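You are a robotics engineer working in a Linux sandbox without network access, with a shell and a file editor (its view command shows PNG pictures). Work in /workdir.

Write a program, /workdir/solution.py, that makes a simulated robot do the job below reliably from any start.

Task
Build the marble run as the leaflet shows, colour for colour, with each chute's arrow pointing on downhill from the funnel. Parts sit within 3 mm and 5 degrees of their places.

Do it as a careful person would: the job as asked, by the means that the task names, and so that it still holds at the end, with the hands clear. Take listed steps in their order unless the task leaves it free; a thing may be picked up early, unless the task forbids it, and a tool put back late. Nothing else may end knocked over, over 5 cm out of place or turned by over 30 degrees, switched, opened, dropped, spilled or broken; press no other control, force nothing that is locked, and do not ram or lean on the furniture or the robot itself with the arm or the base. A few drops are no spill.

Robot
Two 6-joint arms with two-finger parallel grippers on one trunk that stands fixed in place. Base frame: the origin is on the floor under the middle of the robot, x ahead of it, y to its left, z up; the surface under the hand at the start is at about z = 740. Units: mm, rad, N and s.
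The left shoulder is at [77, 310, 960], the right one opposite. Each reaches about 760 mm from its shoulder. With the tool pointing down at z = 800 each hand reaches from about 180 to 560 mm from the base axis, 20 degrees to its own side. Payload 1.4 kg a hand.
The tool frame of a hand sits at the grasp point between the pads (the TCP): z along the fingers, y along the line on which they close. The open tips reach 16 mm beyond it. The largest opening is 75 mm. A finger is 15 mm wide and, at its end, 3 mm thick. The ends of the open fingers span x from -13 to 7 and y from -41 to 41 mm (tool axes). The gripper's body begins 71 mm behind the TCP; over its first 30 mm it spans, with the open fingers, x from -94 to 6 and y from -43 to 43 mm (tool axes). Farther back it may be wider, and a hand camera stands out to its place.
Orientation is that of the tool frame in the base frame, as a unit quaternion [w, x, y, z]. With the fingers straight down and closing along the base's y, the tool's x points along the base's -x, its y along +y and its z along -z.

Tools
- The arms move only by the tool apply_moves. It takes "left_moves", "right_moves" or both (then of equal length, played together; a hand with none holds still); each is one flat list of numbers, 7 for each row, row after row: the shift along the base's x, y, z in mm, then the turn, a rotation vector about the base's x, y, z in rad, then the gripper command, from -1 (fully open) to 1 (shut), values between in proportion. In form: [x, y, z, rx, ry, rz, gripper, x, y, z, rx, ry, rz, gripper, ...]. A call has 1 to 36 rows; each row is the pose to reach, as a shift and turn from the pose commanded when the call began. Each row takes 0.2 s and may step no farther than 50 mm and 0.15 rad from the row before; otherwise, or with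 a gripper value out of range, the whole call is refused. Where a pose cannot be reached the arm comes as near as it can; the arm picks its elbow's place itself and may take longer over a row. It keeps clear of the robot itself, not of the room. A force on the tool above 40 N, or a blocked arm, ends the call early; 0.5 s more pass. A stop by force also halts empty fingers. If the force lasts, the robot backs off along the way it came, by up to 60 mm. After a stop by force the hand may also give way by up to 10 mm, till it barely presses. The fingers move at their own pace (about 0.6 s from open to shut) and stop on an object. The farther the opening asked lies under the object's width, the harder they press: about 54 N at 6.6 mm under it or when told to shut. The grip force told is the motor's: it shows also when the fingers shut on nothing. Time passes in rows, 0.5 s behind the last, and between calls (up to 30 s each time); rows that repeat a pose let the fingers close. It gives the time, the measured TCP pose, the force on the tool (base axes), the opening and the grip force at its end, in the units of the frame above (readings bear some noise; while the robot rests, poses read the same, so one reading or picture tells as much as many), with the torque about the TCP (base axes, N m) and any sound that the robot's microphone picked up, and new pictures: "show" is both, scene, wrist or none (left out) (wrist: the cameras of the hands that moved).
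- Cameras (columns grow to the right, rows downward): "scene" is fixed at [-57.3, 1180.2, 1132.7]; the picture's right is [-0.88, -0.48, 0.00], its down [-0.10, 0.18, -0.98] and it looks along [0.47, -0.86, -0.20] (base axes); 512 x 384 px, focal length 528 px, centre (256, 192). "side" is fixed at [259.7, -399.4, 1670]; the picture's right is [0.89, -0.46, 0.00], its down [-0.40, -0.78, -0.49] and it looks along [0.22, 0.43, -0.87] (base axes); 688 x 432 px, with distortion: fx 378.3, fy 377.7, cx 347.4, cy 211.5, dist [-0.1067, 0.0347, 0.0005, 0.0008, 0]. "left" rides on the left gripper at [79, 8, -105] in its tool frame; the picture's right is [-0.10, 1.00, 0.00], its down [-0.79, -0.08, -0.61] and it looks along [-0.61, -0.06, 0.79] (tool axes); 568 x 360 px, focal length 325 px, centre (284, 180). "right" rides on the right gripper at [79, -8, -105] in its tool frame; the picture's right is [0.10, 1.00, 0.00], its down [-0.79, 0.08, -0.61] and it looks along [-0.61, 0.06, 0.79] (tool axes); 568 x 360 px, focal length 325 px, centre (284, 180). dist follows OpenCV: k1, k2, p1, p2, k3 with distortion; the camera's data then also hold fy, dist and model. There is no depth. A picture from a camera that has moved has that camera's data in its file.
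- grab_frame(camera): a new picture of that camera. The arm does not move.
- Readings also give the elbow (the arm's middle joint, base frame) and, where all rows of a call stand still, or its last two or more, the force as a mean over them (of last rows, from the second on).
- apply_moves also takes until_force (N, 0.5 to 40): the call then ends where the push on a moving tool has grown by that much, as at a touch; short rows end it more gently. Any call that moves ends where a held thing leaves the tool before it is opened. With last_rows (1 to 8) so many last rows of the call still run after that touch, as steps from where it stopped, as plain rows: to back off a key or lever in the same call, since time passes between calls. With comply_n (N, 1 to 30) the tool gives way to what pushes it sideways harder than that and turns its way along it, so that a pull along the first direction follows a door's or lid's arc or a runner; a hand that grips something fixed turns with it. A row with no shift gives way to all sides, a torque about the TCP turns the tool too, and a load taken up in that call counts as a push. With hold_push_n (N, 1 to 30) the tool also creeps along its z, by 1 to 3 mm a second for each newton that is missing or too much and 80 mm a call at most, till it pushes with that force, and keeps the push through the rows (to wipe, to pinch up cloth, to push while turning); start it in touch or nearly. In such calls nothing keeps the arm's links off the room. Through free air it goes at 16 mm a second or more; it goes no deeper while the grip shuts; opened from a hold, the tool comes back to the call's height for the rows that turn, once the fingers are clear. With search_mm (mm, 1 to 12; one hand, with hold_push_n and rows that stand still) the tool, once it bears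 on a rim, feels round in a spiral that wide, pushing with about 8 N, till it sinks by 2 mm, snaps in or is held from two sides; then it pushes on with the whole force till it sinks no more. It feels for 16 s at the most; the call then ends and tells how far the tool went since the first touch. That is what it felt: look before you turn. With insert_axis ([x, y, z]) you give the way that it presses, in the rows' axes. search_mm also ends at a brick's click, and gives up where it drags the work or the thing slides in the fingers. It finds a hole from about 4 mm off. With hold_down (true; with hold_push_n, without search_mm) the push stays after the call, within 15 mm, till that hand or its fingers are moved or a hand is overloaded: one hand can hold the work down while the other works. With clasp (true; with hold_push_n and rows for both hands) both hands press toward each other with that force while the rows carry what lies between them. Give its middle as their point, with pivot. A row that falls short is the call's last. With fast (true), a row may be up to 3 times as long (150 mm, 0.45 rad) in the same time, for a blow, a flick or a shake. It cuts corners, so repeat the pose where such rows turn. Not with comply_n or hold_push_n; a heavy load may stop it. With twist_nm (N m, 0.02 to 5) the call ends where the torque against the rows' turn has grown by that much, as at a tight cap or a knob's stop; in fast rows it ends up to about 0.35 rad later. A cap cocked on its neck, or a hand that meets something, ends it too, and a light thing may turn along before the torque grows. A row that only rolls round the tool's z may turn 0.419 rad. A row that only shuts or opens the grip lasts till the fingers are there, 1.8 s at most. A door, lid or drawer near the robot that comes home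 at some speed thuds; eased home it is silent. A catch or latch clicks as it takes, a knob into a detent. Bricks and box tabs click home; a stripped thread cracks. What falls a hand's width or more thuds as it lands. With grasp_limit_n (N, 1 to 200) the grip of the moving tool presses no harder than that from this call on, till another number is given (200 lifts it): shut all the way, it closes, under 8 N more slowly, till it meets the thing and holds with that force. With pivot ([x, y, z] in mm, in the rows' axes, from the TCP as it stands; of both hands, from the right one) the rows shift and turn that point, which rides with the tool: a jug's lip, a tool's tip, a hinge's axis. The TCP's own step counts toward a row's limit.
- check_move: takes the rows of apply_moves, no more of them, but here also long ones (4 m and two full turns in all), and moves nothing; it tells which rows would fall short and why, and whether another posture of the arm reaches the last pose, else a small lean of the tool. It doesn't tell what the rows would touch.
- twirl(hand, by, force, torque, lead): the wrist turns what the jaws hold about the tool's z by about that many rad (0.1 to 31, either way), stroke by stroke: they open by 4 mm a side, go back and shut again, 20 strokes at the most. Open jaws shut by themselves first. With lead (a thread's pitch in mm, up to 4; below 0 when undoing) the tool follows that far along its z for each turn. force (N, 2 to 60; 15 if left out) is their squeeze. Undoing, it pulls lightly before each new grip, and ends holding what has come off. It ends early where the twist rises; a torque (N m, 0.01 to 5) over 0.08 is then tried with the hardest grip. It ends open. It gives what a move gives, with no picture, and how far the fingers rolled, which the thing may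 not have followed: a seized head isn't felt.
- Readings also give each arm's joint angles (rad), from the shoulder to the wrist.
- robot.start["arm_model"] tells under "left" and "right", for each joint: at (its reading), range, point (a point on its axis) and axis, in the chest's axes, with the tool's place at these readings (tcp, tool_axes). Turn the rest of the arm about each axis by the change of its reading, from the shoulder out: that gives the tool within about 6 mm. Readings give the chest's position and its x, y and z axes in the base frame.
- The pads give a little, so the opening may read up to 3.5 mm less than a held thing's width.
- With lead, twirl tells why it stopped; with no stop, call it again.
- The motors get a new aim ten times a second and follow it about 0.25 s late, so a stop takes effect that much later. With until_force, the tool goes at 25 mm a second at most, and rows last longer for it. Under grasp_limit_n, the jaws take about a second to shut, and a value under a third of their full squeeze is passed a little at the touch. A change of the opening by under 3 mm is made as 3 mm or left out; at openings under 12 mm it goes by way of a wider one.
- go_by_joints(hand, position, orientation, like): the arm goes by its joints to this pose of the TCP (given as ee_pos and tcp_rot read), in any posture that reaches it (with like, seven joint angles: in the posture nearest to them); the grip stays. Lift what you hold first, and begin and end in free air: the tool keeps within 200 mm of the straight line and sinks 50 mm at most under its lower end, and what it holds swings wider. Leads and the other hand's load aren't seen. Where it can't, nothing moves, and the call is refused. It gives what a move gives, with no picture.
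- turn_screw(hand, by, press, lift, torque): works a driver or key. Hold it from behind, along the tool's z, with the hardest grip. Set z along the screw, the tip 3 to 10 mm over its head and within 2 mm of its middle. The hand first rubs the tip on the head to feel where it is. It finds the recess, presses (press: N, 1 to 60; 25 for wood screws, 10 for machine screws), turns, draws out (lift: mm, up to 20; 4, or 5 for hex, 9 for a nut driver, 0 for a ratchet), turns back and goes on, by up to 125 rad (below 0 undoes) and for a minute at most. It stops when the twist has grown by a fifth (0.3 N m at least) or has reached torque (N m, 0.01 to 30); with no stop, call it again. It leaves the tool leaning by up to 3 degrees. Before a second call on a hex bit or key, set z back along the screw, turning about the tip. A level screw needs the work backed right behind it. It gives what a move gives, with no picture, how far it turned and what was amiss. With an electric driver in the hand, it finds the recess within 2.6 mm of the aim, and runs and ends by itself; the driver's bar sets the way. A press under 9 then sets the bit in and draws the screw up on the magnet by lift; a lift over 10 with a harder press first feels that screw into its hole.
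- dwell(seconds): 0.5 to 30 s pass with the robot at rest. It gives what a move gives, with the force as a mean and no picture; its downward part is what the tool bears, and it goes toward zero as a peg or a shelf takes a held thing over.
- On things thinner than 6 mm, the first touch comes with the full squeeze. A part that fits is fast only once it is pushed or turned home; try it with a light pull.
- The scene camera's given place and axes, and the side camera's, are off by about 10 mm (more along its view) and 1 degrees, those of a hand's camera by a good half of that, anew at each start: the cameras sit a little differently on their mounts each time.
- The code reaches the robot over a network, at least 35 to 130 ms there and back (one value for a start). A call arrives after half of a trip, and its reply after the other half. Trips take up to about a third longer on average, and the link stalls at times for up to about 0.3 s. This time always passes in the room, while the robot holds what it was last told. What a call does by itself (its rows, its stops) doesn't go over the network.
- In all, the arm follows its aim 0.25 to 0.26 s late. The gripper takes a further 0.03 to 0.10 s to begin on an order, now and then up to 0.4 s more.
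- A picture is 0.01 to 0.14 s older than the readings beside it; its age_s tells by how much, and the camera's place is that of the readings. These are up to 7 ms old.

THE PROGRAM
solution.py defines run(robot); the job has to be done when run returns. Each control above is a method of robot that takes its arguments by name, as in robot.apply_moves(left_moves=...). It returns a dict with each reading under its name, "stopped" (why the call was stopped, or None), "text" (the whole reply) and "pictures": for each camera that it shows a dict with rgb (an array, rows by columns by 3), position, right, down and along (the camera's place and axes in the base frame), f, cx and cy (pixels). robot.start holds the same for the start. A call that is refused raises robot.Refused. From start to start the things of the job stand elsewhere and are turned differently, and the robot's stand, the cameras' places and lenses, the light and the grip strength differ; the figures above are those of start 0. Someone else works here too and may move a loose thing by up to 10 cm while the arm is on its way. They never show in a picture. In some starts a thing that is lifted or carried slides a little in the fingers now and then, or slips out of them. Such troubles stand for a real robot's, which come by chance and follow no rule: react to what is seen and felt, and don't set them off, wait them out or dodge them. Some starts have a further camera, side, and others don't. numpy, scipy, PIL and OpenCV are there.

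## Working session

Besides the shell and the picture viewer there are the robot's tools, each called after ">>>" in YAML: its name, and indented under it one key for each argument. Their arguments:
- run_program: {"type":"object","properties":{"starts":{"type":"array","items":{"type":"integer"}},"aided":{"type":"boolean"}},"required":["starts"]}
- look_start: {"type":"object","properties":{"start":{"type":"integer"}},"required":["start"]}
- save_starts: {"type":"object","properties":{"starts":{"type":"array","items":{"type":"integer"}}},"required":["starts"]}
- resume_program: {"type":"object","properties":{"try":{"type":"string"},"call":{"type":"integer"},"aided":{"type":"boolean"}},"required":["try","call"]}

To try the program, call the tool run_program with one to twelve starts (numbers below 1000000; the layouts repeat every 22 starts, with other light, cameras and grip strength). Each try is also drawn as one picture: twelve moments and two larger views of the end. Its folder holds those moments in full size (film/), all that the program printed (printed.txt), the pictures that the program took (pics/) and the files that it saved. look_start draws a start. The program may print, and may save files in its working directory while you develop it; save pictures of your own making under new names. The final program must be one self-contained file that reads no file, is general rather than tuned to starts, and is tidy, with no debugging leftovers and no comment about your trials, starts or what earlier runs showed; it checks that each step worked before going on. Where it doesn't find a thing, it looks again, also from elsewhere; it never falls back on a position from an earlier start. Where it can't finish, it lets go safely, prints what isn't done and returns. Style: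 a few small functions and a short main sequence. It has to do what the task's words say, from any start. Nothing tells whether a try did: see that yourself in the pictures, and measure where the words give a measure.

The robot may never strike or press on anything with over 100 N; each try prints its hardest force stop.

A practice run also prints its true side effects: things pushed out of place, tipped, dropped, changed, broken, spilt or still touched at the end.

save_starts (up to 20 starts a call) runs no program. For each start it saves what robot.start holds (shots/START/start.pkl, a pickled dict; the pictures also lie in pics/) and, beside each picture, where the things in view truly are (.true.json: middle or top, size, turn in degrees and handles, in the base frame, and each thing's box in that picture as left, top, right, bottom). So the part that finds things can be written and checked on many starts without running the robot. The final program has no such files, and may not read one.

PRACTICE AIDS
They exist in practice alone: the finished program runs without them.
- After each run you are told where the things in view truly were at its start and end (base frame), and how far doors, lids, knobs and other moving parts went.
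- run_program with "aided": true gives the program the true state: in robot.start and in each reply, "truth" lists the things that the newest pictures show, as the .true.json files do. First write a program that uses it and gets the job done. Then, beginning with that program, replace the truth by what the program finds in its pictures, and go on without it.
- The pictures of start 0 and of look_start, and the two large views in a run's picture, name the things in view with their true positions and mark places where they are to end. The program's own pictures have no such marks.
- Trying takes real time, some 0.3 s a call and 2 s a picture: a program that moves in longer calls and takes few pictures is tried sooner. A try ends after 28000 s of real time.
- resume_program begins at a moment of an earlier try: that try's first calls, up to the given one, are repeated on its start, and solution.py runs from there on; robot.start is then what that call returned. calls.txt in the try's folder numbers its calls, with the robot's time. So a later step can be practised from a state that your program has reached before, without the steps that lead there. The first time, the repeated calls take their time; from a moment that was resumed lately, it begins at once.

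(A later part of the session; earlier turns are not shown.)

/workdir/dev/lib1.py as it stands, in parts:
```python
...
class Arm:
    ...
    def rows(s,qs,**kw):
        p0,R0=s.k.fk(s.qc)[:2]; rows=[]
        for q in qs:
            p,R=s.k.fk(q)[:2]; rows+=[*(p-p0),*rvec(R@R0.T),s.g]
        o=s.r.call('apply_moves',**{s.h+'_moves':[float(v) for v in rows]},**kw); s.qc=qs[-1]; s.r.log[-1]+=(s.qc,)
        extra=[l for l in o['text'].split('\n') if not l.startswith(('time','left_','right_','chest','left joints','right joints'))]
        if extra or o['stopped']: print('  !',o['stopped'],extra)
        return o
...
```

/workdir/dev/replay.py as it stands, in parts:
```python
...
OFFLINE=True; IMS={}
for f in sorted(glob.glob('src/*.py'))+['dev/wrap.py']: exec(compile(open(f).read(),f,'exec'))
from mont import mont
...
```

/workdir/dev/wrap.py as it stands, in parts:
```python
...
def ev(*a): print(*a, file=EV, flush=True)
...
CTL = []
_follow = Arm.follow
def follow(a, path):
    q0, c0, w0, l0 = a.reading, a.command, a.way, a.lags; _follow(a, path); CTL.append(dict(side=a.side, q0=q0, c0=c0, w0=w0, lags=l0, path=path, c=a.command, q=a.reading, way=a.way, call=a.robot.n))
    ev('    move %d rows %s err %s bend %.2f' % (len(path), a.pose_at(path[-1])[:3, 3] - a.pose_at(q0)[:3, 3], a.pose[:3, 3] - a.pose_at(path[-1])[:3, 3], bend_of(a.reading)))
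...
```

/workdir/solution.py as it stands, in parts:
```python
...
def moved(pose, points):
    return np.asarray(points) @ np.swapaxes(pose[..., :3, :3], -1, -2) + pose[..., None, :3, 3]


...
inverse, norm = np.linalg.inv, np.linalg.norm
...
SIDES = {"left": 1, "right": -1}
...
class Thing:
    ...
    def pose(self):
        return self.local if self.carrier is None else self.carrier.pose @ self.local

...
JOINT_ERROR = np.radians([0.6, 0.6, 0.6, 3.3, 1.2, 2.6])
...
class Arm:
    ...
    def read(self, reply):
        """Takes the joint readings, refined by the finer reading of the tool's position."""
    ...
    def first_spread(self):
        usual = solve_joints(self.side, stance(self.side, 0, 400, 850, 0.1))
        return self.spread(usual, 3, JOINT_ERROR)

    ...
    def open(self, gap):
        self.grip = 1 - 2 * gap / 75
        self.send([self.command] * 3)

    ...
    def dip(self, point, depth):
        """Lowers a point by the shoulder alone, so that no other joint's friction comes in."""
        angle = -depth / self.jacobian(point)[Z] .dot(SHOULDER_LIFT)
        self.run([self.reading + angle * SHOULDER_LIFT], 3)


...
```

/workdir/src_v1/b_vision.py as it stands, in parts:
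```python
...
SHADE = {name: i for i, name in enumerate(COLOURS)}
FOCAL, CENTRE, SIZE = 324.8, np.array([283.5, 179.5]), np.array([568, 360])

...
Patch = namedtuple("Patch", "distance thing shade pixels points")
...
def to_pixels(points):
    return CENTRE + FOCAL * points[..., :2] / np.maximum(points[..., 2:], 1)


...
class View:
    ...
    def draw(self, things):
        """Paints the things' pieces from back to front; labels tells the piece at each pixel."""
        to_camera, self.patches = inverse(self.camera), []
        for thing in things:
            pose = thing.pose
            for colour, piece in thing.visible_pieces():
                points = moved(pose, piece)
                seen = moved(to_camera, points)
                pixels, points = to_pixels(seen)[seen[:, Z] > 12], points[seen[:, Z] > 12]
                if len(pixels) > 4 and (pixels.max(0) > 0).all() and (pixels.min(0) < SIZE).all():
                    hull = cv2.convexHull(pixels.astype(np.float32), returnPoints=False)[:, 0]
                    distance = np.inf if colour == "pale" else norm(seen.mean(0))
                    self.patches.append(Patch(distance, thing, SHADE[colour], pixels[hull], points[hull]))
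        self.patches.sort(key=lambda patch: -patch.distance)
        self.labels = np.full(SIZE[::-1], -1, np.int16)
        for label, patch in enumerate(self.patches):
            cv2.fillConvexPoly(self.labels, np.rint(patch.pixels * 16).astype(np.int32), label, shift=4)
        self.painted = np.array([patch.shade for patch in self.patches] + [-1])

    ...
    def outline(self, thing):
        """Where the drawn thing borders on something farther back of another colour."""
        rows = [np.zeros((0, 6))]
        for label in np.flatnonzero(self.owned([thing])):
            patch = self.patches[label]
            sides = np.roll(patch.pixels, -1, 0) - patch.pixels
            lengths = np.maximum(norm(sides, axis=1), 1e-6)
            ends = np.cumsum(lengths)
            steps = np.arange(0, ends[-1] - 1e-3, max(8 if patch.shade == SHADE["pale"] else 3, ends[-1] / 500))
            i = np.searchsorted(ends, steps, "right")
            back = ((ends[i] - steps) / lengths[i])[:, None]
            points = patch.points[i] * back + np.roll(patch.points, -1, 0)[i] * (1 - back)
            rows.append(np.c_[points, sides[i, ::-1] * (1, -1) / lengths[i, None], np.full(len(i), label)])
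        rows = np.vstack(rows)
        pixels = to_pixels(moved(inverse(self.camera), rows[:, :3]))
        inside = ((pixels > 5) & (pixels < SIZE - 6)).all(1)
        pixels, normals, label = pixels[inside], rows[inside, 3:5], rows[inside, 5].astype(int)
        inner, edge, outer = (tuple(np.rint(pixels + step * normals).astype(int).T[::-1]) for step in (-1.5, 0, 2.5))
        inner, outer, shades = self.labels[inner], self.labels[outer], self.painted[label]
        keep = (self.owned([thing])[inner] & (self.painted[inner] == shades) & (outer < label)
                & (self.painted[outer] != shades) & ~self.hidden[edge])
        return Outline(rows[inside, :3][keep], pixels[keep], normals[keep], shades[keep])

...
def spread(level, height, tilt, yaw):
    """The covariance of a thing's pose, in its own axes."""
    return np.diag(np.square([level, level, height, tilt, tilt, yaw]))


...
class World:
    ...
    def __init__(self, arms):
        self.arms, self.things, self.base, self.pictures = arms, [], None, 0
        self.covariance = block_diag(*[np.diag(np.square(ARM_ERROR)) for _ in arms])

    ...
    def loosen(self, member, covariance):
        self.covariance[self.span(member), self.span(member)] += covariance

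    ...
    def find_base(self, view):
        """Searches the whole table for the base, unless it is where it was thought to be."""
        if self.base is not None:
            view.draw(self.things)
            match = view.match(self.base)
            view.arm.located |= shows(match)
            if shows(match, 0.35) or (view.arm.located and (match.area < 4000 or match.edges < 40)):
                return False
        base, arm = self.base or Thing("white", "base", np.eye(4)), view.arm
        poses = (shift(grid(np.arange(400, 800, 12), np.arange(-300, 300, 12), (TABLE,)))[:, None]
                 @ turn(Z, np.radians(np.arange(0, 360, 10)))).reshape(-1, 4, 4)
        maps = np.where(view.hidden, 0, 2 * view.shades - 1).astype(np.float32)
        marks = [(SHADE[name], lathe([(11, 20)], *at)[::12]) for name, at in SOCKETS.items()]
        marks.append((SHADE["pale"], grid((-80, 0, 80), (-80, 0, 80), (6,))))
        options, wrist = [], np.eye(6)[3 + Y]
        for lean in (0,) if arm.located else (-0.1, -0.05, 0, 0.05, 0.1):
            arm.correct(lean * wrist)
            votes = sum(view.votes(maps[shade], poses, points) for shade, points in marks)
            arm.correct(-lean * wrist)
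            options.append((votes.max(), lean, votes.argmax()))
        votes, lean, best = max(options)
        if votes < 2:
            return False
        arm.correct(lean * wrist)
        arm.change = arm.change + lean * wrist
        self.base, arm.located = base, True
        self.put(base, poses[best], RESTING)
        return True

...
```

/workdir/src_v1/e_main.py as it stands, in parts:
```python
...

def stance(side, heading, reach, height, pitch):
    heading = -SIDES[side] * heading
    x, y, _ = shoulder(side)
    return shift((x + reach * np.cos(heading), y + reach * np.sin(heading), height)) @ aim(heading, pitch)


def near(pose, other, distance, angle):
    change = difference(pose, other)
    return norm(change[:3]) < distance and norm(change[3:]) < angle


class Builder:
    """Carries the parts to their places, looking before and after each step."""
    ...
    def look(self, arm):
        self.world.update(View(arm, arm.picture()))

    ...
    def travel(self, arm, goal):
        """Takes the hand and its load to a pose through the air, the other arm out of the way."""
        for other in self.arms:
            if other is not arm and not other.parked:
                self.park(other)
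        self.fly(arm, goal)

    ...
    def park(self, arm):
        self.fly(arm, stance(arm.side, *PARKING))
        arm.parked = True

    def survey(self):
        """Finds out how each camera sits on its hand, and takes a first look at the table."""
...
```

View /workdir/tmp/m.jpg

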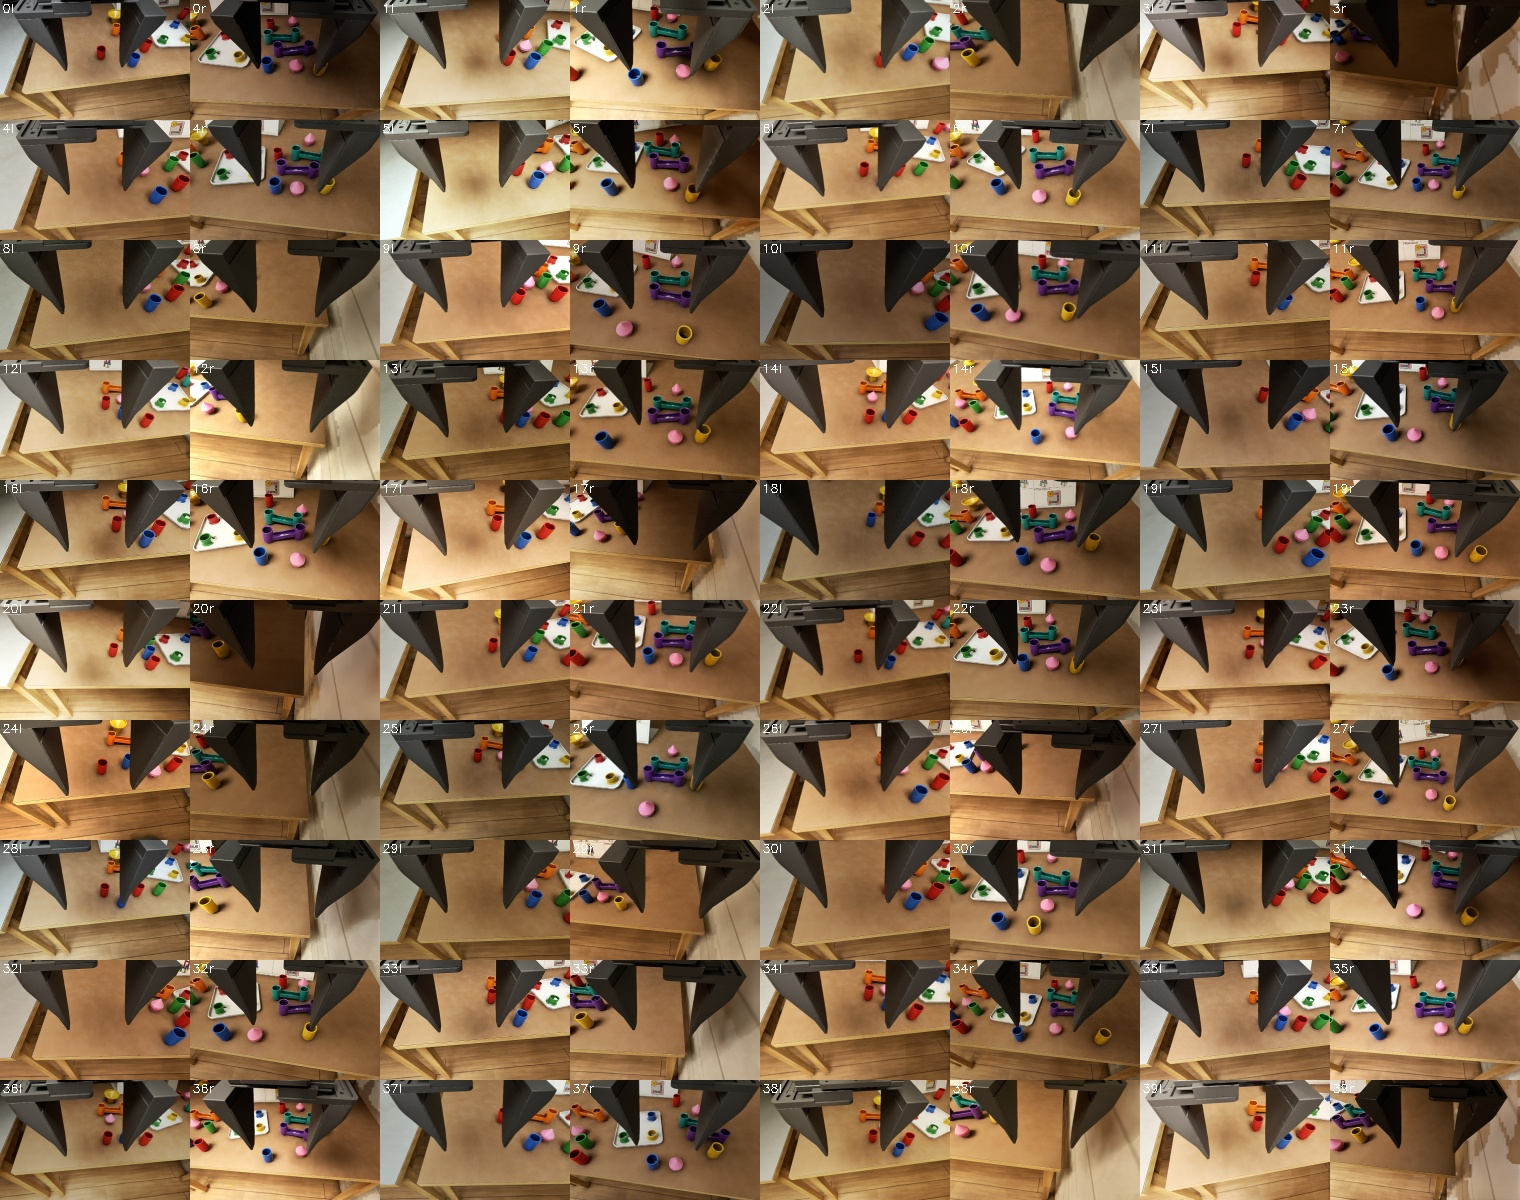

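```bash
cd /workdir && python - <<'E'
s=open('src/b_vision.py').read()
s=s.replace("block_diag(*[np.diag(np.square(ARM_ERROR)) for _ in arms])","block_diag(*[arm.first_spread() for arm in arms])")
s=s.replace("""        options, wrist = [], np.eye(6)[3 + Y]
""","""        options, wrist = [], arm.first_spread()[6] / JOINT_ERROR[3] ** 2
""")
old=s[s.index("                pixels, points = to_pixels(seen)[seen"):s.index("        self.patches.sort(")]
new='''                pixels = CENTRE + FOCAL * seen[:, :2] / np.maximum(seen[:, 2:], NEAREST)
                if seen[:, Z].max() > NEAREST and (pixels.max(0) > 0).all() and (pixels.min(0) < SIZE).all():
                    hull = cv2.convexHull(pixels.astype(np.float32), returnPoints=False)[:, 0]
                    distance = np.inf if colour == "pale" else norm(seen.mean(0))
                    self.patches.append(Patch(distance, thing, SHADE[colour], pixels[hull], points[hull]))
'''
s=s.replace(old,new)
s=s.replace("""        pixels = to_pixels(moved(inverse(self.camera), rows[:, :3]))
        inside = ((pixels > 5) & (pixels < SIZE - 6)).all(1)
""","""        seen = moved(inverse(self.camera), rows[:, :3])
        pixels = to_pixels(seen)
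        inside = ((pixels > 5) & (pixels < SIZE - 6)).all(1) & (seen[:, Z] > 5 * NEAREST)
""")
s=s.replace("FOCAL, CENTRE, SIZE = 324.8,","FOCAL, NEAREST, CENTRE, SIZE = 324.8, 8.0,")
open('src/b_vision.py','w').write(s)
s=open('src/e_main.py').read()
a=s.index('def stance('); b=s.index('def near(')
s=s[:a]+s[b:]
open('src/e_main.py','w').write(s)
s=open('dev/wrap.py').read()
s=s.replace("q0, c0, w0, l0 = a.reading, a.command, a.way, a.lags; _follow(a, path); CTL.append(dict(side=a.side, q0=q0, c0=c0, w0=w0, lags=l0, path=path, c=a.command, q=a.reading, way=a.way, call=a.robot.n))","q0, c0 = a.reading, a.command; _follow(a, path); CTL.append(dict(side=a.side, q0=q0, c0=c0, path=path, c=a.command, q=a.reading, call=a.robot.n))")
open('dev/wrap.py','w').write(s)
E
cat dev/lay.py; cat dev/v1.py | head -42; cat > dev/x3.py <<'E'

def _run(robot):
    b=Builder(robot); b.survey(); w=b.world
    for a in b.arms[::-1]:
        s=SIDES[a.side]; a.open(54)
        for view in ((0.15,420,880,0.5),(0.45,430,860,0.7)):
            b.travel(a,stance(a.side,*view)); b.look(a)
        if a.side=='left' and robot.start.get('truth') and abs(robot.start['left_ee_pos'][0]-273.7)<1:
            for d in [-8,8,8,-8,-8,-8,8,8,8,8,-8,-8,-8,8,8,-8,-8,8,8,8]:
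                q=a.reading; a.dip(a.pose[:3,3],d); w.loosen(a,a.spread(a.reading,3,np.full(6,.005))); e=a.error.copy(); b.look(a)
                ev('DQ',1000*(a.reading-q))
    for a in b.arms: b.park(a)
E
cat src/*.py dev/wrap.py dev/x3.py > solution.py
```

```text
import sys; sys.path.insert(0,'dev')
from kin import *
import json,glob
def layout(s):
    th={}
    for f in sorted(glob.glob(f'shots/{s}/pics/*.true.json')):
        d=json.load(open(f)); d=d if isinstance(d,list) else d['things']
        for t in d: th[(t['name'],tuple(t['centre']))]=t
    return list(th.values())
if __name__=='__main__':
  for s in range(22):
    T=layout(s); b=[t for t in T if 'base' in t['name']][0]
    r=lambda p:(round(np.hypot(p[0]-60,p[1]-300)),round(np.hypot(p[0]-60,p[1]+300)))
    so={c:np.array(b['centre'])+rot([0,0,np.radians(b['yaw'])])@[x,y,0] for c,(x,y) in dict(red=(-55,55),blue=(55,55),yel=(55,-55),grn=(-55,-55)).items()}
    far=lambda n:max([t for t in T if t['name']==n],key=lambda t:t['centre'][0])['centre']
    f=lambda p:'(%d,%d) %d'%(p[0],p[1],min(r(p)))
    print(s,len(T),'base',b['centre'][:2],b['yaw'],'red',r(so['red']),'blue',r(so['blue']),'| col',f(far('red column')),'tur',f(far('pink turret')),'fun',f(far('yellow funnel')))
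  st=pickle.load(open('shots/0/start.pkl','rb')); np.set_printoptions(precision=3,suppress=True)
  k=Kin(st,'right'); print(*k.fk(np.array([0,0,np.pi/2,np.pi/2,np.pi/2,0])),k.lim,sep='\n'); print(st['arm_model']['right'])
import sys,time,pickle,glob; sys.path.insert(0,'dev')
from lay import layout
from mont import mont
for f in sorted(glob.glob('src/*.py')): exec(compile(open(f).read(),f,'exec'))
np.set_printoptions(precision=1,suppress=True,linewidth=200)
def overlay(view,things,sc=1):
    view.draw(things); im=cv2.resize((255*view.light[:,:,::-1]**(1/2.2)).astype(np.uint8),None,fx=sc,fy=sc,interpolation=cv2.INTER_CUBIC)
    for t in things:
        o=view.outline(t); d,f=view.edges(o,3)
        for p,ok in zip(o.pixels,f&(abs(d)<1.6)): im[int((p[1]+.5)*sc),int((p[0]+.5)*sc)]=(255,255,0) if ok else (0,0,255)
    return np.ascontiguousarray(im[::-1,::-1])
def compare(w,truth):
    T=[t for t in truth if t['name'].split()[-1] in DRUMS]; A=[];B=[];Y_=[]
    for t in w.things:
        c=[u for u in T if u['name']==str(t) or (t.kind=='base' and 'base' in u['name'])]
        u=min(c,key=lambda u:norm(u['centre'][:2]-t.pose[:2,3])); A.append(t.pose[:2,3]); B.append(u['centre'][:2]); Y_.append((np.degrees(np.arctan2(t.pose[1,0],t.pose[0,0]))-u['yaw']+180)%360-180 if t.kind in('base','chute') else 0)
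    if not A: return 'none'
    A=np.array(A)@[1,1j]; B=np.array(B)@[1,1j]; r=((A-A.mean()).conj()*(B-B.mean())).sum(); r=r/abs(r) if abs(r)>0 else 1; e=abs((A-A.mean())*r+B.mean()-B)
    return 'n=%d gauge %.1f mm %.1f deg err med %.1f max %.1f (%s) yaw %.0f'%(len(A),abs(A.mean()-B.mean()),np.degrees(np.angle(r)),np.median(e),e.max(),w.things[e.argmax()],np.abs(Y_).max())
class Fake:
    def __init__(s,st): s.start=st
if __name__=='__main__':
  for run in sys.argv[1:]:
    L=pickle.load(open(run+'/log.pkl','rb')); s=int(run.split('start')[1]); st=L[0][2]; r=Fake(st); arms={h:Arm(r,h) for h in SIDES}; w=World(list(arms.values())); ims=[]
    mt=pickle.load(open('tmp/mount.pkl','rb'))
    for h,a in arms.items(): a.mount=shift(mt[s,h][0]); a.mount[:3,:3]=mt[s,h][1]
    truth=layout(s); n=0
    for i,e in enumerate(L[1:]):
        o=e[2]
        for t in o.get('truth',[]):
            if 'base' in t['name']: truth=[u for u in truth if 'base' not in u['name']]+[t]
        if 'left_ee_pos' in o:
            for a in arms.values(): a.read(o)
        if len(e[1].get('right_moves',e[1].get('left_moves',[])))==35: continue
        for h,p in o.get('pictures',{}).items():
            a=arms[h]; t0=time.time(); p0=a.pose.copy(); v=View(a,p['rgb']); w.update(v); dt=time.time()-t0
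            d=difference(a.pose,p0); v.draw(w.things); M=[(t,v.match(t)) for t in w.things]; bad=['%s %d %.2f %.2f'%(t,m.area,m.fill,m.support) for t,m in M if judged(m) and m.support<.7]
            print(i+1,h[0],'%.1fs'%dt,'corr %.1fmm %.1fdeg'%(norm(d[:3]),np.degrees(norm(d[3:]))),compare(w,truth),bad)
            im=overlay(v,w.things); cv2.putText(im,str(i+1),(3,14),0,.5,(255,255,255)); ims.append(im)
    pickle.dump(ims,open('tmp/ims.pkl','wb')); mont(ims[:9],3,'tmp/a.png')
```

>>> run_program:
  starts: [0,20,39,5,24,10]
  aided: true

```text
start 0: the program ran to its end; ended at 113 s after 67 calls; force stops 0; side effects: none; picture: runs/019_start0/film.png
truly, at the start (base frame, mm): marble run base middle [574.0, 42.0, 755.0], turned -95.0 degrees; red column middle [483.0, 208.0, 769.0], turned -56.0 degrees; red column middle [692.0, -102.0, 769.0], turned -77.0 degrees; red column middle [470.0, 402.0, 769.0], turned -125.0 degrees; blue column middle [470.0, -121.0, 769.0], turned -103.0 degrees; blue column middle [417.0, 285.0, 769.0], turned -98.0 degrees; yellow column middle [468.0, -290.0, 769.0], turned -98.0 degrees; green column middle [554.0, 213.0, 769.0], turned -90.0 degrees; orange chute middle [615.0, 252.0, 769.0], turned -82.0 degrees; purple chute middle [548.0, -204.0, 769.0], turned 96.0 degrees; teal chute middle [619.0, -158.0, 769.0], turned -82.0 degrees; yellow funnel middle [713.0, 284.0, 768.0], turned -110.0 degrees; pink turret middle [478.0, -214.0, 768.0], turned -77.0 degrees; pink turret middle [493.0, 284.0, 768.0], turned -65.0 degrees; pink turret middle [740.0, -203.0, 768.0], turned -61.0 degrees
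truly, at the end (base frame, mm): marble run base middle [574.0, 42.0, 755.0], turned -95.0 degrees; red column middle [483.0, 208.0, 769.0], turned -56.0 degrees; red column middle [692.0, -102.0, 769.0], turned -77.0 degrees; red column middle [470.0, 402.0, 769.0], turned -125.0 degrees; blue column middle [470.0, -121.0, 769.0], turned -103.0 degrees; blue column middle [417.0, 285.0, 769.0], turned -98.0 degrees; yellow column middle [468.0, -290.0, 769.0], turned -98.0 degrees; green column middle [554.0, 213.0, 769.0], turned -90.0 degrees; orange chute middle [615.0, 252.0, 769.0], turned -82.0 degrees; purple chute middle [548.0, -204.0, 769.0], turned 96.0 degrees; teal chute middle [619.0, -158.0, 769.0], turned -82.0 degrees; yellow funnel middle [713.0, 284.0, 768.0], turned -110.0 degrees; pink turret middle [478.0, -214.0, 768.0], turned -77.0 degrees; pink turret middle [493.0, 284.0, 768.0], turned -65.0 degrees; pink turret middle [740.0, -203.0, 768.0], turned -61.0 degrees
calls 67 robot time 112.5 real 50 cpu 13

start 20: the program ran to its end; ended at 69 s after 27 calls; force stops 0; side effects: none; picture: runs/019_start20/film.png
truly, at the start (base frame, mm): marble run base middle [541.0, 52.0, 755.0], turned -87.0 degrees; red column middle [435.0, 229.0, 769.0], turned -80.0 degrees; red column middle [706.0, -111.0, 769.0], turned -65.0 degrees; red column middle [504.0, 371.0, 769.0], turned -80.0 degrees; blue column middle [483.0, -94.0, 769.0], turned -88.0 degrees; blue column middle [488.0, 228.0, 769.0], turned -92.0 degrees; yellow column middle [469.0, -310.0, 769.0], turned -67.0 degrees; green column middle [551.0, 205.0, 769.0], turned -85.0 degrees; orange chute middle [616.0, 262.0, 769.0], turned -80.0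 degrees; purple chute middle [555.0, -147.0, 769.0], turned 87.0 degrees; teal chute middle [630.0, -151.0, 769.0], turned -87.0 degrees; yellow funnel middle [771.0, 240.0, 768.0], turned -67.0 degrees; pink turret middle [416.0, -153.0, 768.0], turned -91.0 degrees; pink turret middle [512.0, 306.0, 768.0], turned -81.0 degrees; pink turret middle [709.0, -235.0, 768.0], turned -80.0 degrees
truly, at the end (base frame, mm): marble run base middle [541.0, 52.0, 755.0], turned -87.0 degrees; red column middle [435.0, 229.0, 769.0], turned -80.0 degrees; red column middle [706.0, -111.0, 769.0], turned -65.0 degrees; red column middle [504.0, 371.0, 769.0], turned -80.0 degrees; blue column middle [483.0, -94.0, 769.0], turned -88.0 degrees; blue column middle [488.0, 228.0, 769.0], turned -92.0 degrees; yellow column middle [469.0, -310.0, 769.0], turned -67.0 degrees; green column middle [551.0, 205.0, 769.0], turned -85.0 degrees; orange chute middle [616.0, 262.0, 769.0], turned -80.0 degrees; purple chute middle [555.0, -147.0, 769.0], turned 87.0 degrees; teal chute middle [630.0, -151.0, 769.0], turned -87.0 degrees; yellow funnel middle [771.0, 240.0, 768.0], turned -67.0 degrees; pink turret middle [416.0, -153.0, 768.0], turned -91.0 degrees; pink turret middle [512.0, 306.0, 768.0], turned -81.0 degrees; pink turret middle [709.0, -235.0, 768.0], turned -80.0 degrees
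calls 27 robot time 68.9 real 32 cpu 8

start 39: the program ran to its end; ended at 70 s after 27 calls; force stops 0; side effects: none; picture: runs/019_start39/film.png
truly, at the start (base frame, mm): marble run base middle [609.0, 50.0, 755.0], turned -109.0 degrees; red column middle [462.0, 233.0, 769.0], turned -92.0 degrees; red column middle [690.0, -129.0, 769.0], turned -87.0 degrees; red column middle [528.0, 391.0, 769.0], turned -82.0 degrees; blue column middle [433.0, -44.0, 769.0], turned -97.0 degrees; blue column middle [438.0, 327.0, 769.0], turned -57.0 degrees; yellow column middle [459.0, -250.0, 769.0], turned -69.0 degrees; green column middle [547.0, 233.0, 769.0], turned -98.0 degrees; orange chute middle [608.0, 331.0, 769.0], turned -96.0 degrees; purple chute middle [533.0, -180.0, 769.0], turned 101.0 degrees; teal chute middle [604.0, -185.0, 769.0], turned -84.0 degrees; yellow funnel middle [760.0, 249.0, 768.0], turned -86.0 degrees; pink turret middle [414.0, -175.0, 768.0], turned -71.0 degrees; pink turret middle [521.0, 320.0, 768.0], turned -117.0 degrees; pink turret middle [702.0, -247.0, 768.0], turned -70.0 degrees
truly, at the end (base frame, mm): marble run base middle [609.0, 50.0, 755.0], turned -109.0 degrees; red column middle [462.0, 233.0, 769.0], turned -92.0 degrees; red column middle [690.0, -129.0, 769.0], turned -87.0 degrees; red column middle [528.0, 391.0, 769.0], turned -82.0 degrees; blue column middle [433.0, -44.0, 769.0], turned -97.0 degrees; blue column middle [438.0, 327.0, 769.0], turned -57.0 degrees; yellow column middle [459.0, -250.0, 769.0], turned -69.0 degrees; green column middle [547.0, 233.0, 769.0], turned -98.0 degrees; orange chute middle [608.0, 331.0, 769.0], turned -96.0 degrees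; purple chute middle [533.0, -180.0, 769.0], turned 101.0 degrees; teal chute middle [604.0, -185.0, 769.0], turned -84.0 degrees; yellow funnel middle [760.0, 249.0, 768.0], turned -86.0 degrees; pink turret middle [414.0, -175.0, 768.0], turned -71.0 degrees; pink turret middle [521.0, 320.0, 768.0], turned -117.0 degrees; pink turret middle [702.0, -247.0, 768.0], turned -70.0 degrees
calls 27 robot time 70.2 real 29 cpu 7

start 5: the program ran to its end; ended at 70 s after 27 calls; force stops 0; side effects: none; picture: runs/019_start5/film.png
truly, at the start (base frame, mm): marble run base middle [592.0, -7.0, 755.0], turned -94.0 degrees; red column middle [421.0, 116.0, 769.0], turned -84.0 degrees; red column middle [684.0, -181.0, 769.0], turned -117.0 degrees; red column middle [517.0, 318.0, 769.0], turned -105.0 degrees; blue column middle [414.0, -55.0, 769.0], turned -85.0 degrees; blue column middle [454.0, 284.0, 769.0], turned -115.0 degrees; yellow column middle [409.0, -307.0, 769.0], turned -94.0 degrees; green column middle [500.0, 152.0, 769.0], turned -76.0 degrees; orange chute middle [616.0, 219.0, 769.0], turned -98.0 degrees; purple chute middle [533.0, -231.0, 769.0], turned 83.0 degrees; teal chute middle [609.0, -198.0, 769.0], turned -92.0 degrees; yellow funnel middle [709.0, 202.0, 768.0], turned -71.0 degrees; pink turret middle [445.0, -242.0, 768.0], turned -64.0 degrees; pink turret middle [501.0, 219.0, 768.0], turned -81.0 degrees; pink turret middle [683.0, -248.0, 768.0], turned -75.0 degrees
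truly, at the end (base frame, mm): marble run base middle [592.0, -7.0, 755.0], turned -94.0 degrees; red column middle [421.0, 116.0, 769.0], turned -84.0 degrees; red column middle [684.0, -181.0, 769.0], turned -117.0 degrees; red column middle [517.0, 318.0, 769.0], turned -105.0 degrees; blue column middle [414.0, -55.0, 769.0], turned -85.0 degrees; blue column middle [454.0, 284.0, 769.0], turned -115.0 degrees; yellow column middle [409.0, -307.0, 769.0], turned -94.0 degrees; green column middle [500.0, 152.0, 769.0], turned -76.0 degrees; orange chute middle [616.0, 219.0, 769.0], turned -98.0 degrees; purple chute middle [533.0, -231.0, 769.0], turned 83.0 degrees; teal chute middle [609.0, -198.0, 769.0], turned -92.0 degrees; yellow funnel middle [709.0, 202.0, 768.0], turned -71.0 degrees; pink turret middle [445.0, -242.0, 768.0], turned -64.0 degrees; pink turret middle [501.0, 219.0, 768.0], turned -81.0 degrees; pink turret middle [683.0, -248.0, 768.0], turned -75.0 degrees
calls 27 robot time 69.7 real 30 cpu 7

start 24: the program ran to its end; ended at 70 s after 27 calls; force stops 0; side effects: none; picture: runs/019_start24/film.png
truly, at the start (base frame, mm): marble run base middle [609.0, 53.0, 755.0], turned -110.0 degrees; red column middle [435.0, 122.0, 769.0], turned -104.0 degrees; red column middle [689.0, -108.0, 769.0], turned -60.0 degrees; red column middle [450.0, 395.0, 769.0], turned -114.0 degrees; blue column middle [435.0, -33.0, 769.0], turned -84.0 degrees; blue column middle [467.0, 295.0, 769.0], turned -60.0 degrees; yellow column middle [456.0, -271.0, 769.0], turned -71.0 degrees; green column middle [495.0, 223.0, 769.0], turned -94.0 degrees; orange chute middle [603.0, 276.0, 769.0], turned -96.0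 degrees; purple chute middle [517.0, -174.0, 769.0], turned 90.0 degrees; teal chute middle [581.0, -213.0, 769.0], turned -86.0 degrees; yellow funnel middle [694.0, 280.0, 768.0], turned -102.0 degrees; pink turret middle [414.0, -136.0, 768.0], turned -96.0 degrees; pink turret middle [417.0, 204.0, 768.0], turned -78.0 degrees; pink turret middle [747.0, -218.0, 768.0], turned -120.0 degrees
truly, at the end (base frame, mm): marble run base middle [609.0, 53.0, 755.0], turned -110.0 degrees; red column middle [435.0, 122.0, 769.0], turned -104.0 degrees; red column middle [689.0, -108.0, 769.0], turned -60.0 degrees; red column middle [450.0, 395.0, 769.0], turned -114.0 degrees; blue column middle [435.0, -33.0, 769.0], turned -84.0 degrees; blue column middle [467.0, 295.0, 769.0], turned -60.0 degrees; yellow column middle [456.0, -271.0, 769.0], turned -71.0 degrees; green column middle [562.0, 281.0, 769.0], turned -93.0 degrees; orange chute middle [603.0, 276.0, 769.0], turned -96.0 degrees; purple chute middle [517.0, -174.0, 769.0], turned 90.0 degrees; teal chute middle [581.0, -213.0, 769.0], turned -86.0 degrees; yellow funnel middle [694.0, 280.0, 768.0], turned -102.0 degrees; pink turret middle [414.0, -136.0, 768.0], turned -96.0 degrees; pink turret middle [417.0, 204.0, 768.0], turned -78.0 degrees; pink turret middle [747.0, -218.0, 768.0], turned -120.0 degrees
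calls 27 robot time 70.1 real 30 cpu 7

start 10: the program ran to its end; ended at 71 s after 27 calls; force stops 0; side effects: none; picture: runs/019_start10/film.png
truly, at the start (base frame, mm): marble run base middle [580.0, 50.0, 755.0], turned -69.0 degrees; red column middle [465.0, 215.0, 769.0], turned -110.0 degrees; red column middle [694.0, -130.0, 769.0], turned -125.0 degrees; red column middle [525.0, 370.0, 769.0], turned -93.0 degrees; blue column middle [406.0, 8.0, 769.0], turned -100.0 degrees; blue column middle [402.0, 280.0, 769.0], turned -107.0 degrees; yellow column middle [450.0, -252.0, 769.0], turned -90.0 degrees; green column middle [533.0, 210.0, 769.0], turned -105.0 degrees; orange chute middle [617.0, 270.0, 769.0], turned -99.0 degrees; purple chute middle [548.0, -212.0, 769.0], turned 100.0 degrees; teal chute middle [619.0, -171.0, 769.0], turned -84.0 degrees; yellow funnel middle [718.0, 243.0, 768.0], turned -88.0 degrees; pink turret middle [418.0, -88.0, 768.0], turned -94.0 degrees; pink turret middle [542.0, 277.0, 768.0], turned -91.0 degrees; pink turret middle [704.0, -220.0, 768.0], turned -100.0 degrees
truly, at the end (base frame, mm): marble run base middle [580.0, 50.0, 755.0], turned -69.0 degrees; red column middle [465.0, 215.0, 769.0], turned -110.0 degrees; red column middle [694.0, -130.0, 769.0], turned -125.0 degrees; red column middle [525.0, 370.0, 769.0], turned -93.0 degrees; blue column middle [406.0, 8.0, 769.0], turned -100.0 degrees; blue column middle [402.0, 280.0, 769.0], turned -107.0 degrees; yellow column middle [450.0, -252.0, 769.0], turned -90.0 degrees; green column middle [533.0, 210.0, 769.0], turned -105.0 degrees; orange chute middle [617.0, 270.0, 769.0], turned -99.0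 degrees; purple chute middle [548.0, -212.0, 769.0], turned 100.0 degrees; teal chute middle [619.0, -171.0, 769.0], turned -84.0 degrees; yellow funnel middle [718.0, 243.0, 768.0], turned -88.0 degrees; pink turret middle [418.0, -88.0, 768.0], turned -94.0 degrees; pink turret middle [542.0, 277.0, 768.0], turned -91.0 degrees; pink turret middle [704.0, -220.0, 768.0], turned -100.0 degrees
calls 27 robot time 71.0 real 29 cpu 7
```

```bash
cd /workdir && for s in 0 20 39 5 24 10; do echo == $s; grep -v "^    move" runs/019_start$s/ev.txt | sed 's/([-0-9,]*)//g' | cut -c1-200 | head -$([ $s = 0 ] && echo 52 || echo 12); done
```

```text
== 0
  look 1 (call 6) l 1.1s corr [ 3.1 -4.4 -2.8] 2.9deg +white base +blue column +pink turret +purple chute +yellow column
  look 2 (call 8) l 0.5s corr [ 0.5 -2.5  2.3] 0.4deg +blue column +green column +pink turret +pink turret +red column +red column +red column +teal chute
  look 3 (call 12) r 0.3s corr [ 0.8 -6.9 -1.4] 2.5deg +orange chute
  look 4 (call 14) r 0.2s corr [0.2 2.3 3. ] 0.3deg
errors [-2.2 -9.7 -0.9 -0.1 -0.  -0.1 -0.3  1.3 -2.5] [ 2.1 -2.9 -1.3 -0.  -0.3 -0.2  0.6 -0.6 -2.3] 14
  look 5 (call 17) r 0.2s corr [-3.2 -2.3 -1.2] 0.5deg
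  look 6 (call 19) r 0.2s corr [-0.1 -1.4 -1.2] 0.3deg
  look 7 (call 23) l 0.2s corr [-1.2  1.5 -0.5] 0.4deg
  look 8 (call 25) l 0.2s corr [ 0.1  1.3 -0.6] 0.3deg
  look 9 (call 27) l 0.2s corr [ 0.2 -0.  -0.1] 0.1deg
DQ [  0.6 -21.6  -0.3   0.1   0.3  -0.1]
  look 10 (call 29) l 0.2s corr [ 0.2 -0.3  0.6] 0.2deg
DQ [-0.2 18.9  0.1  0.6 -0.1  1. ]
  look 11 (call 31) l 0.2s corr [-0.2  0.1  0.2] 0.1deg
DQ [-0.3 20.1 -0.5 -0.6 -0.1 -1. ]
  look 12 (call 33) l 0.2s corr [-0.2 -0.1 -0.7] 0.1deg
DQ [ -0.5 -20.2   0.3  -0.    1.8   1.1]
  look 13 (call 35) l 0.2s corr [ 0.1  0.2 -0.1] 0.1deg
DQ [  0.2 -20.   -0.3   0.1   0.1  -0. ]
  look 14 (call 37) l 0.2s corr [-0.1 -0.1  0.1] 0.0deg
DQ [ -0.2 -20.1   0.2  -0.1  -0.1   0. ]
  look 15 (call 39) l 0.2s corr [-0.3 -0.4  0.5] 0.1deg
DQ [ 2.1 17.3 -0.3 -0.  -2.  -0. ]
  look 16 (call 41) l 0.2s corr [-0.1  0.1  0.1] 0.1deg
DQ [-0.7 22.1 -0.2 -0.2 -0.3 -0.9]
  look 17 (call 43) l 0.2s corr [ 0.  -0.2  0.2] 0.1deg
DQ [-1.2 19.8 -0.  -0.2  2.3 -0.1]
  look 18 (call 45) l 0.2s corr [ 0.1 -0.4 -0. ] 0.1deg
DQ [ 1.8 21.4  0.4 -1.3 -2.1  0. ]
  look 19 (call 47) l 0.2s corr [-0.1  0.2 -0.7] 0.1deg
DQ [ -0.5 -16.4  -0.1  -0.2   0.6   0.8]
  look 20 (call 49) l 0.2s corr [-0.4 -0.5 -0. ] 0.1deg
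DQ [  1.6 -21.7  -0.3  -0.   -0.5  -0.9]
  look 21 (call 51) l 0.2s corr [ 0.3  0.3 -0.1] 0.1deg
DQ [  0.  -19.7  -0.6   1.2   0.    1. ]
  look 22 (call 53) l 0.2s corr [-0.1 -0.3  0.4] 0.1deg
DQ [ 0.3 22.9  0.4 -1.4  0.1 -1. ]
  look 23 (call 55) l 0.2s corr [-0.   0.2  0.4] 0.1deg
DQ [-1.6 20.2 -0.2 -0.4  1.8  0.1]
  look 24 (call 57) l 0.2s corr [ 0.3  0.6 -0.7] 0.1deg
DQ [ -0.9 -22.9   0.4   0.5  -1.6  -0.1]
  look 25 (call 59) l 0.2s corr [ 0.  -0.1 -0.2] 0.1deg
DQ [  0.9 -22.8   0.7  -1.6  -0.4   1.1]
  look 26 (call 61) l 0.2s corr [-0.1 -0.2  0.9] 0.1deg
DQ [ 0.3 20.  -0.5 -0.6  0.1 -1. ]
  look 27 (call 63) l 0.2s corr [-0.2 -0.4 -0.2] 0.1deg
DQ [-0.  19.1 -1.3  2.4  2.   0. ]
  look 28 (call 65) l 0.2s corr [-0.4 -0.2  0.2] 0.0deg
DQ [ 0.5 21.  -0.4 -0.2  0.2 -0.1]
== 20
  look 1 (call 6) l 1.1s corr [-4.5  3.2 -1.8] 2.9deg +white base +blue column +green column +pink turret +purple chute +yellow funnel +yellow column
  look 2 (call 8) l 0.8s corr [ 3.7 -3.2  2.5] 0.7deg +blue column +pink turret +red column +red column +red column +teal chute ~yellow funnel>yellow funnel
  look 3 (call 12) r 0.4s corr [-3.1 -0.1 -0.8] 1.8deg ~yellow column>yellow column ~red column>red column ~teal chute>teal chute
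  look 4 (call 14) r 0.4s corr [-4.3  3.9  2.6] 0.6deg
errors [ 3.9  7.  -1.   0.  -0.1 -0.1  0.3 -2.1  3.3] [-9.5  6.7 -1.7 -0.2 -0.4 -0.2 -0.1 -1.2  0. ] 13
  look 5 (call 17) r 0.2s corr [ 1.1 -4.9 -1.3] 0.3deg +pink turret
  look 6 (call 19) r 0.5s corr [ 0.8 -0.5 -2.2] 0.3deg +orange chute
  look 7 (call 23) l 0.4s corr [-0.4 -0.6 -0.8] 0.1deg +orange chute -orange chute
  look 8 (call 25) l 0.2s corr [-1.6  1.5 -1.6] 0.3deg
== 39
  look 1 (call 6) l 0.9s corr [ 5.6  8.5 -7.2] 4.7deg +white base +blue column +pink turret +purple chute +yellow column
  look 2 (call 8) l 0.5s corr [-0.1 -6.   2.5] 2.2deg +blue column +orange chute +pink turret +pink turret +red column +red column +red column +teal chute ~white base>white base ~pink turret>pink turr
  look 3 (call 12) r 0.3s corr [  2.2 -12.5  -2.8] 4.1deg +green column ~yellow column>yellow column ~orange chute>orange chute ~pink turret>pink turret
  look 4 (call 14) r 0.3s corr [-1.2  2.7  3.1] 0.7deg +yellow funnel
errors [ 16.5 -11.5  -5.3   0.   -0.1  -0.    3.9   1.5  -3.9] [14.9 -4.5 -0.5  0.1 -0.2  0.   3.4  1.5  2.8] 15
  look 5 (call 17) r 0.2s corr [ 1.  -3.8 -2. ] 0.1deg
  look 6 (call 19) r 0.5s corr [-0.3 -1.4 -1.5] 0.3deg -pink turret ?red column a625 v0.34 f0.64 s0.41
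  look 7 (call 23) l 0.2s corr [-2.   4.4  0.3] 0.6deg +pink turret
  look 8 (call 25) l 0.1s corr [-0.1  1.4 -2.1] 0.6deg
== 5
  look 1 (call 6) l 1.0s corr [ 3.2 -6.9 -0.3] 5.0deg +white base +blue column +orange chute +pink turret +purple chute +teal chute +yellow funnel +yellow column
  look 2 (call 8) l 0.5s corr [ 4.  -4.1  1.2] 0.8deg +blue column +green column +pink turret +red column +red column +red column ~orange chute>orange chute ~yellow funnel>yellow funnel ~yellow column
  look 3 (call 12) r 0.2s corr [-0.3 -8.8 -0.8] 2.5deg
  look 4 (call 14) r 0.2s corr [-3.9  4.2  2. ] 0.5deg
errors [ -6.5 -13.4  -0.3  -0.3  -0.1  -0.2  -1.5   3.4  -2.3] [ 3.2 -1.9 -1.9 -0.2 -0.4 -0.2  1.8  0.4 -1.5] 14
  look 5 (call 17) r 0.4s corr [ 0.9 -5.  -2.8] 0.3deg
  look 6 (call 19) r 0.5s corr [-1.2 -1.7 -1.8] 0.3deg +pink turret -pink turret ?red column a1633 v0.97 f0.67 s0.47
  look 7 (call 23) l 0.2s corr [-3.2  1.9 -0.1] 0.5deg +pink turret
  look 8 (call 25) l 0.2s corr [-1.3  2.2 -1.2] 0.4deg
== 24
  look 1 (call 6) l 1.0s corr [ 7.2  9.3 -8.7] 5.3deg +white base +blue column +pink turret +purple chute +teal chute +yellow column
  look 2 (call 8) l 1.1s corr [ 1.1 -4.8  0. ] 0.9deg +blue column +green column +pink turret +pink turret +red column +red column +red column
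  look 3 (call 12) r 0.3s corr [ 1.7 -7.3  1.1] 3.3deg +orange chute
  look 4 (call 14) r 0.2s corr [-1.6  1.3  2.7] 0.3deg
errors [22.8 -8.3 -6.5 -0.   0.1  0.2  4.7  1.  -2.5] [ 3.  -1.3  2.  -0.1 -0.2 -0.1  1.3 -0.9 -2.7] 14
  look 5 (call 17) r 0.2s corr [ 0.2 -3.1 -3.1] 0.1deg
  look 6 (call 19) r 0.2s corr [-0.4 -1.1 -1.7] 0.3deg +yellow funnel
  look 7 (call 23) l 0.1s corr [-0.5  1.1  2.6] 0.7deg
  look 8 (call 25) l 0.3s corr [ 0.3  0.6 -1.7] 0.3deg -green column
== 10
  look 1 (call 6) l 1.3s corr [ 3.3  2.6 -3.5] 1.9deg +white base +blue column +pink turret +purple chute +yellow funnel +yellow column
  look 2 (call 8) l 0.6s corr [ 8.1 -2.2  2.9] 2.9deg +blue column +green column +red column +red column +red column +teal chute ~white base>white base ~pink turret>pink turret ~purple chute>purple ch
  look 3 (call 12) r 0.5s corr [ 0.8 -9.2 -2.9] 3.0deg +pink turret +pink turret ~purple chute>purple chute ~yellow funnel>yellow funnel ~yellow column>yellow column ~red column>red column ~teal chute
  look 4 (call 14) r 0.3s corr [-5.4  4.5  2.7] 0.6deg
errors [11.8  0.4  0.1 -0.1  0.2 -0.1  1.3 -0.4  3.5] [ 2.6  6.5 -3.7 -0.3 -0.5 -0.2  2.7 -1.3  1.1] 14
  look 5 (call 17) r 0.1s corr [ 2.  -6.6 -0.9] 0.5deg
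  look 6 (call 19) r 0.3s corr [ 0.9 -0.5 -2.2] 0.6deg +orange chute
  look 7 (call 23) l 0.2s corr [ 0.9  0.9 -2. ] 0.4deg
  look 8 (call 25) l 0.2s corr [-1.1  2.1 -1.9] 0.4deg
```

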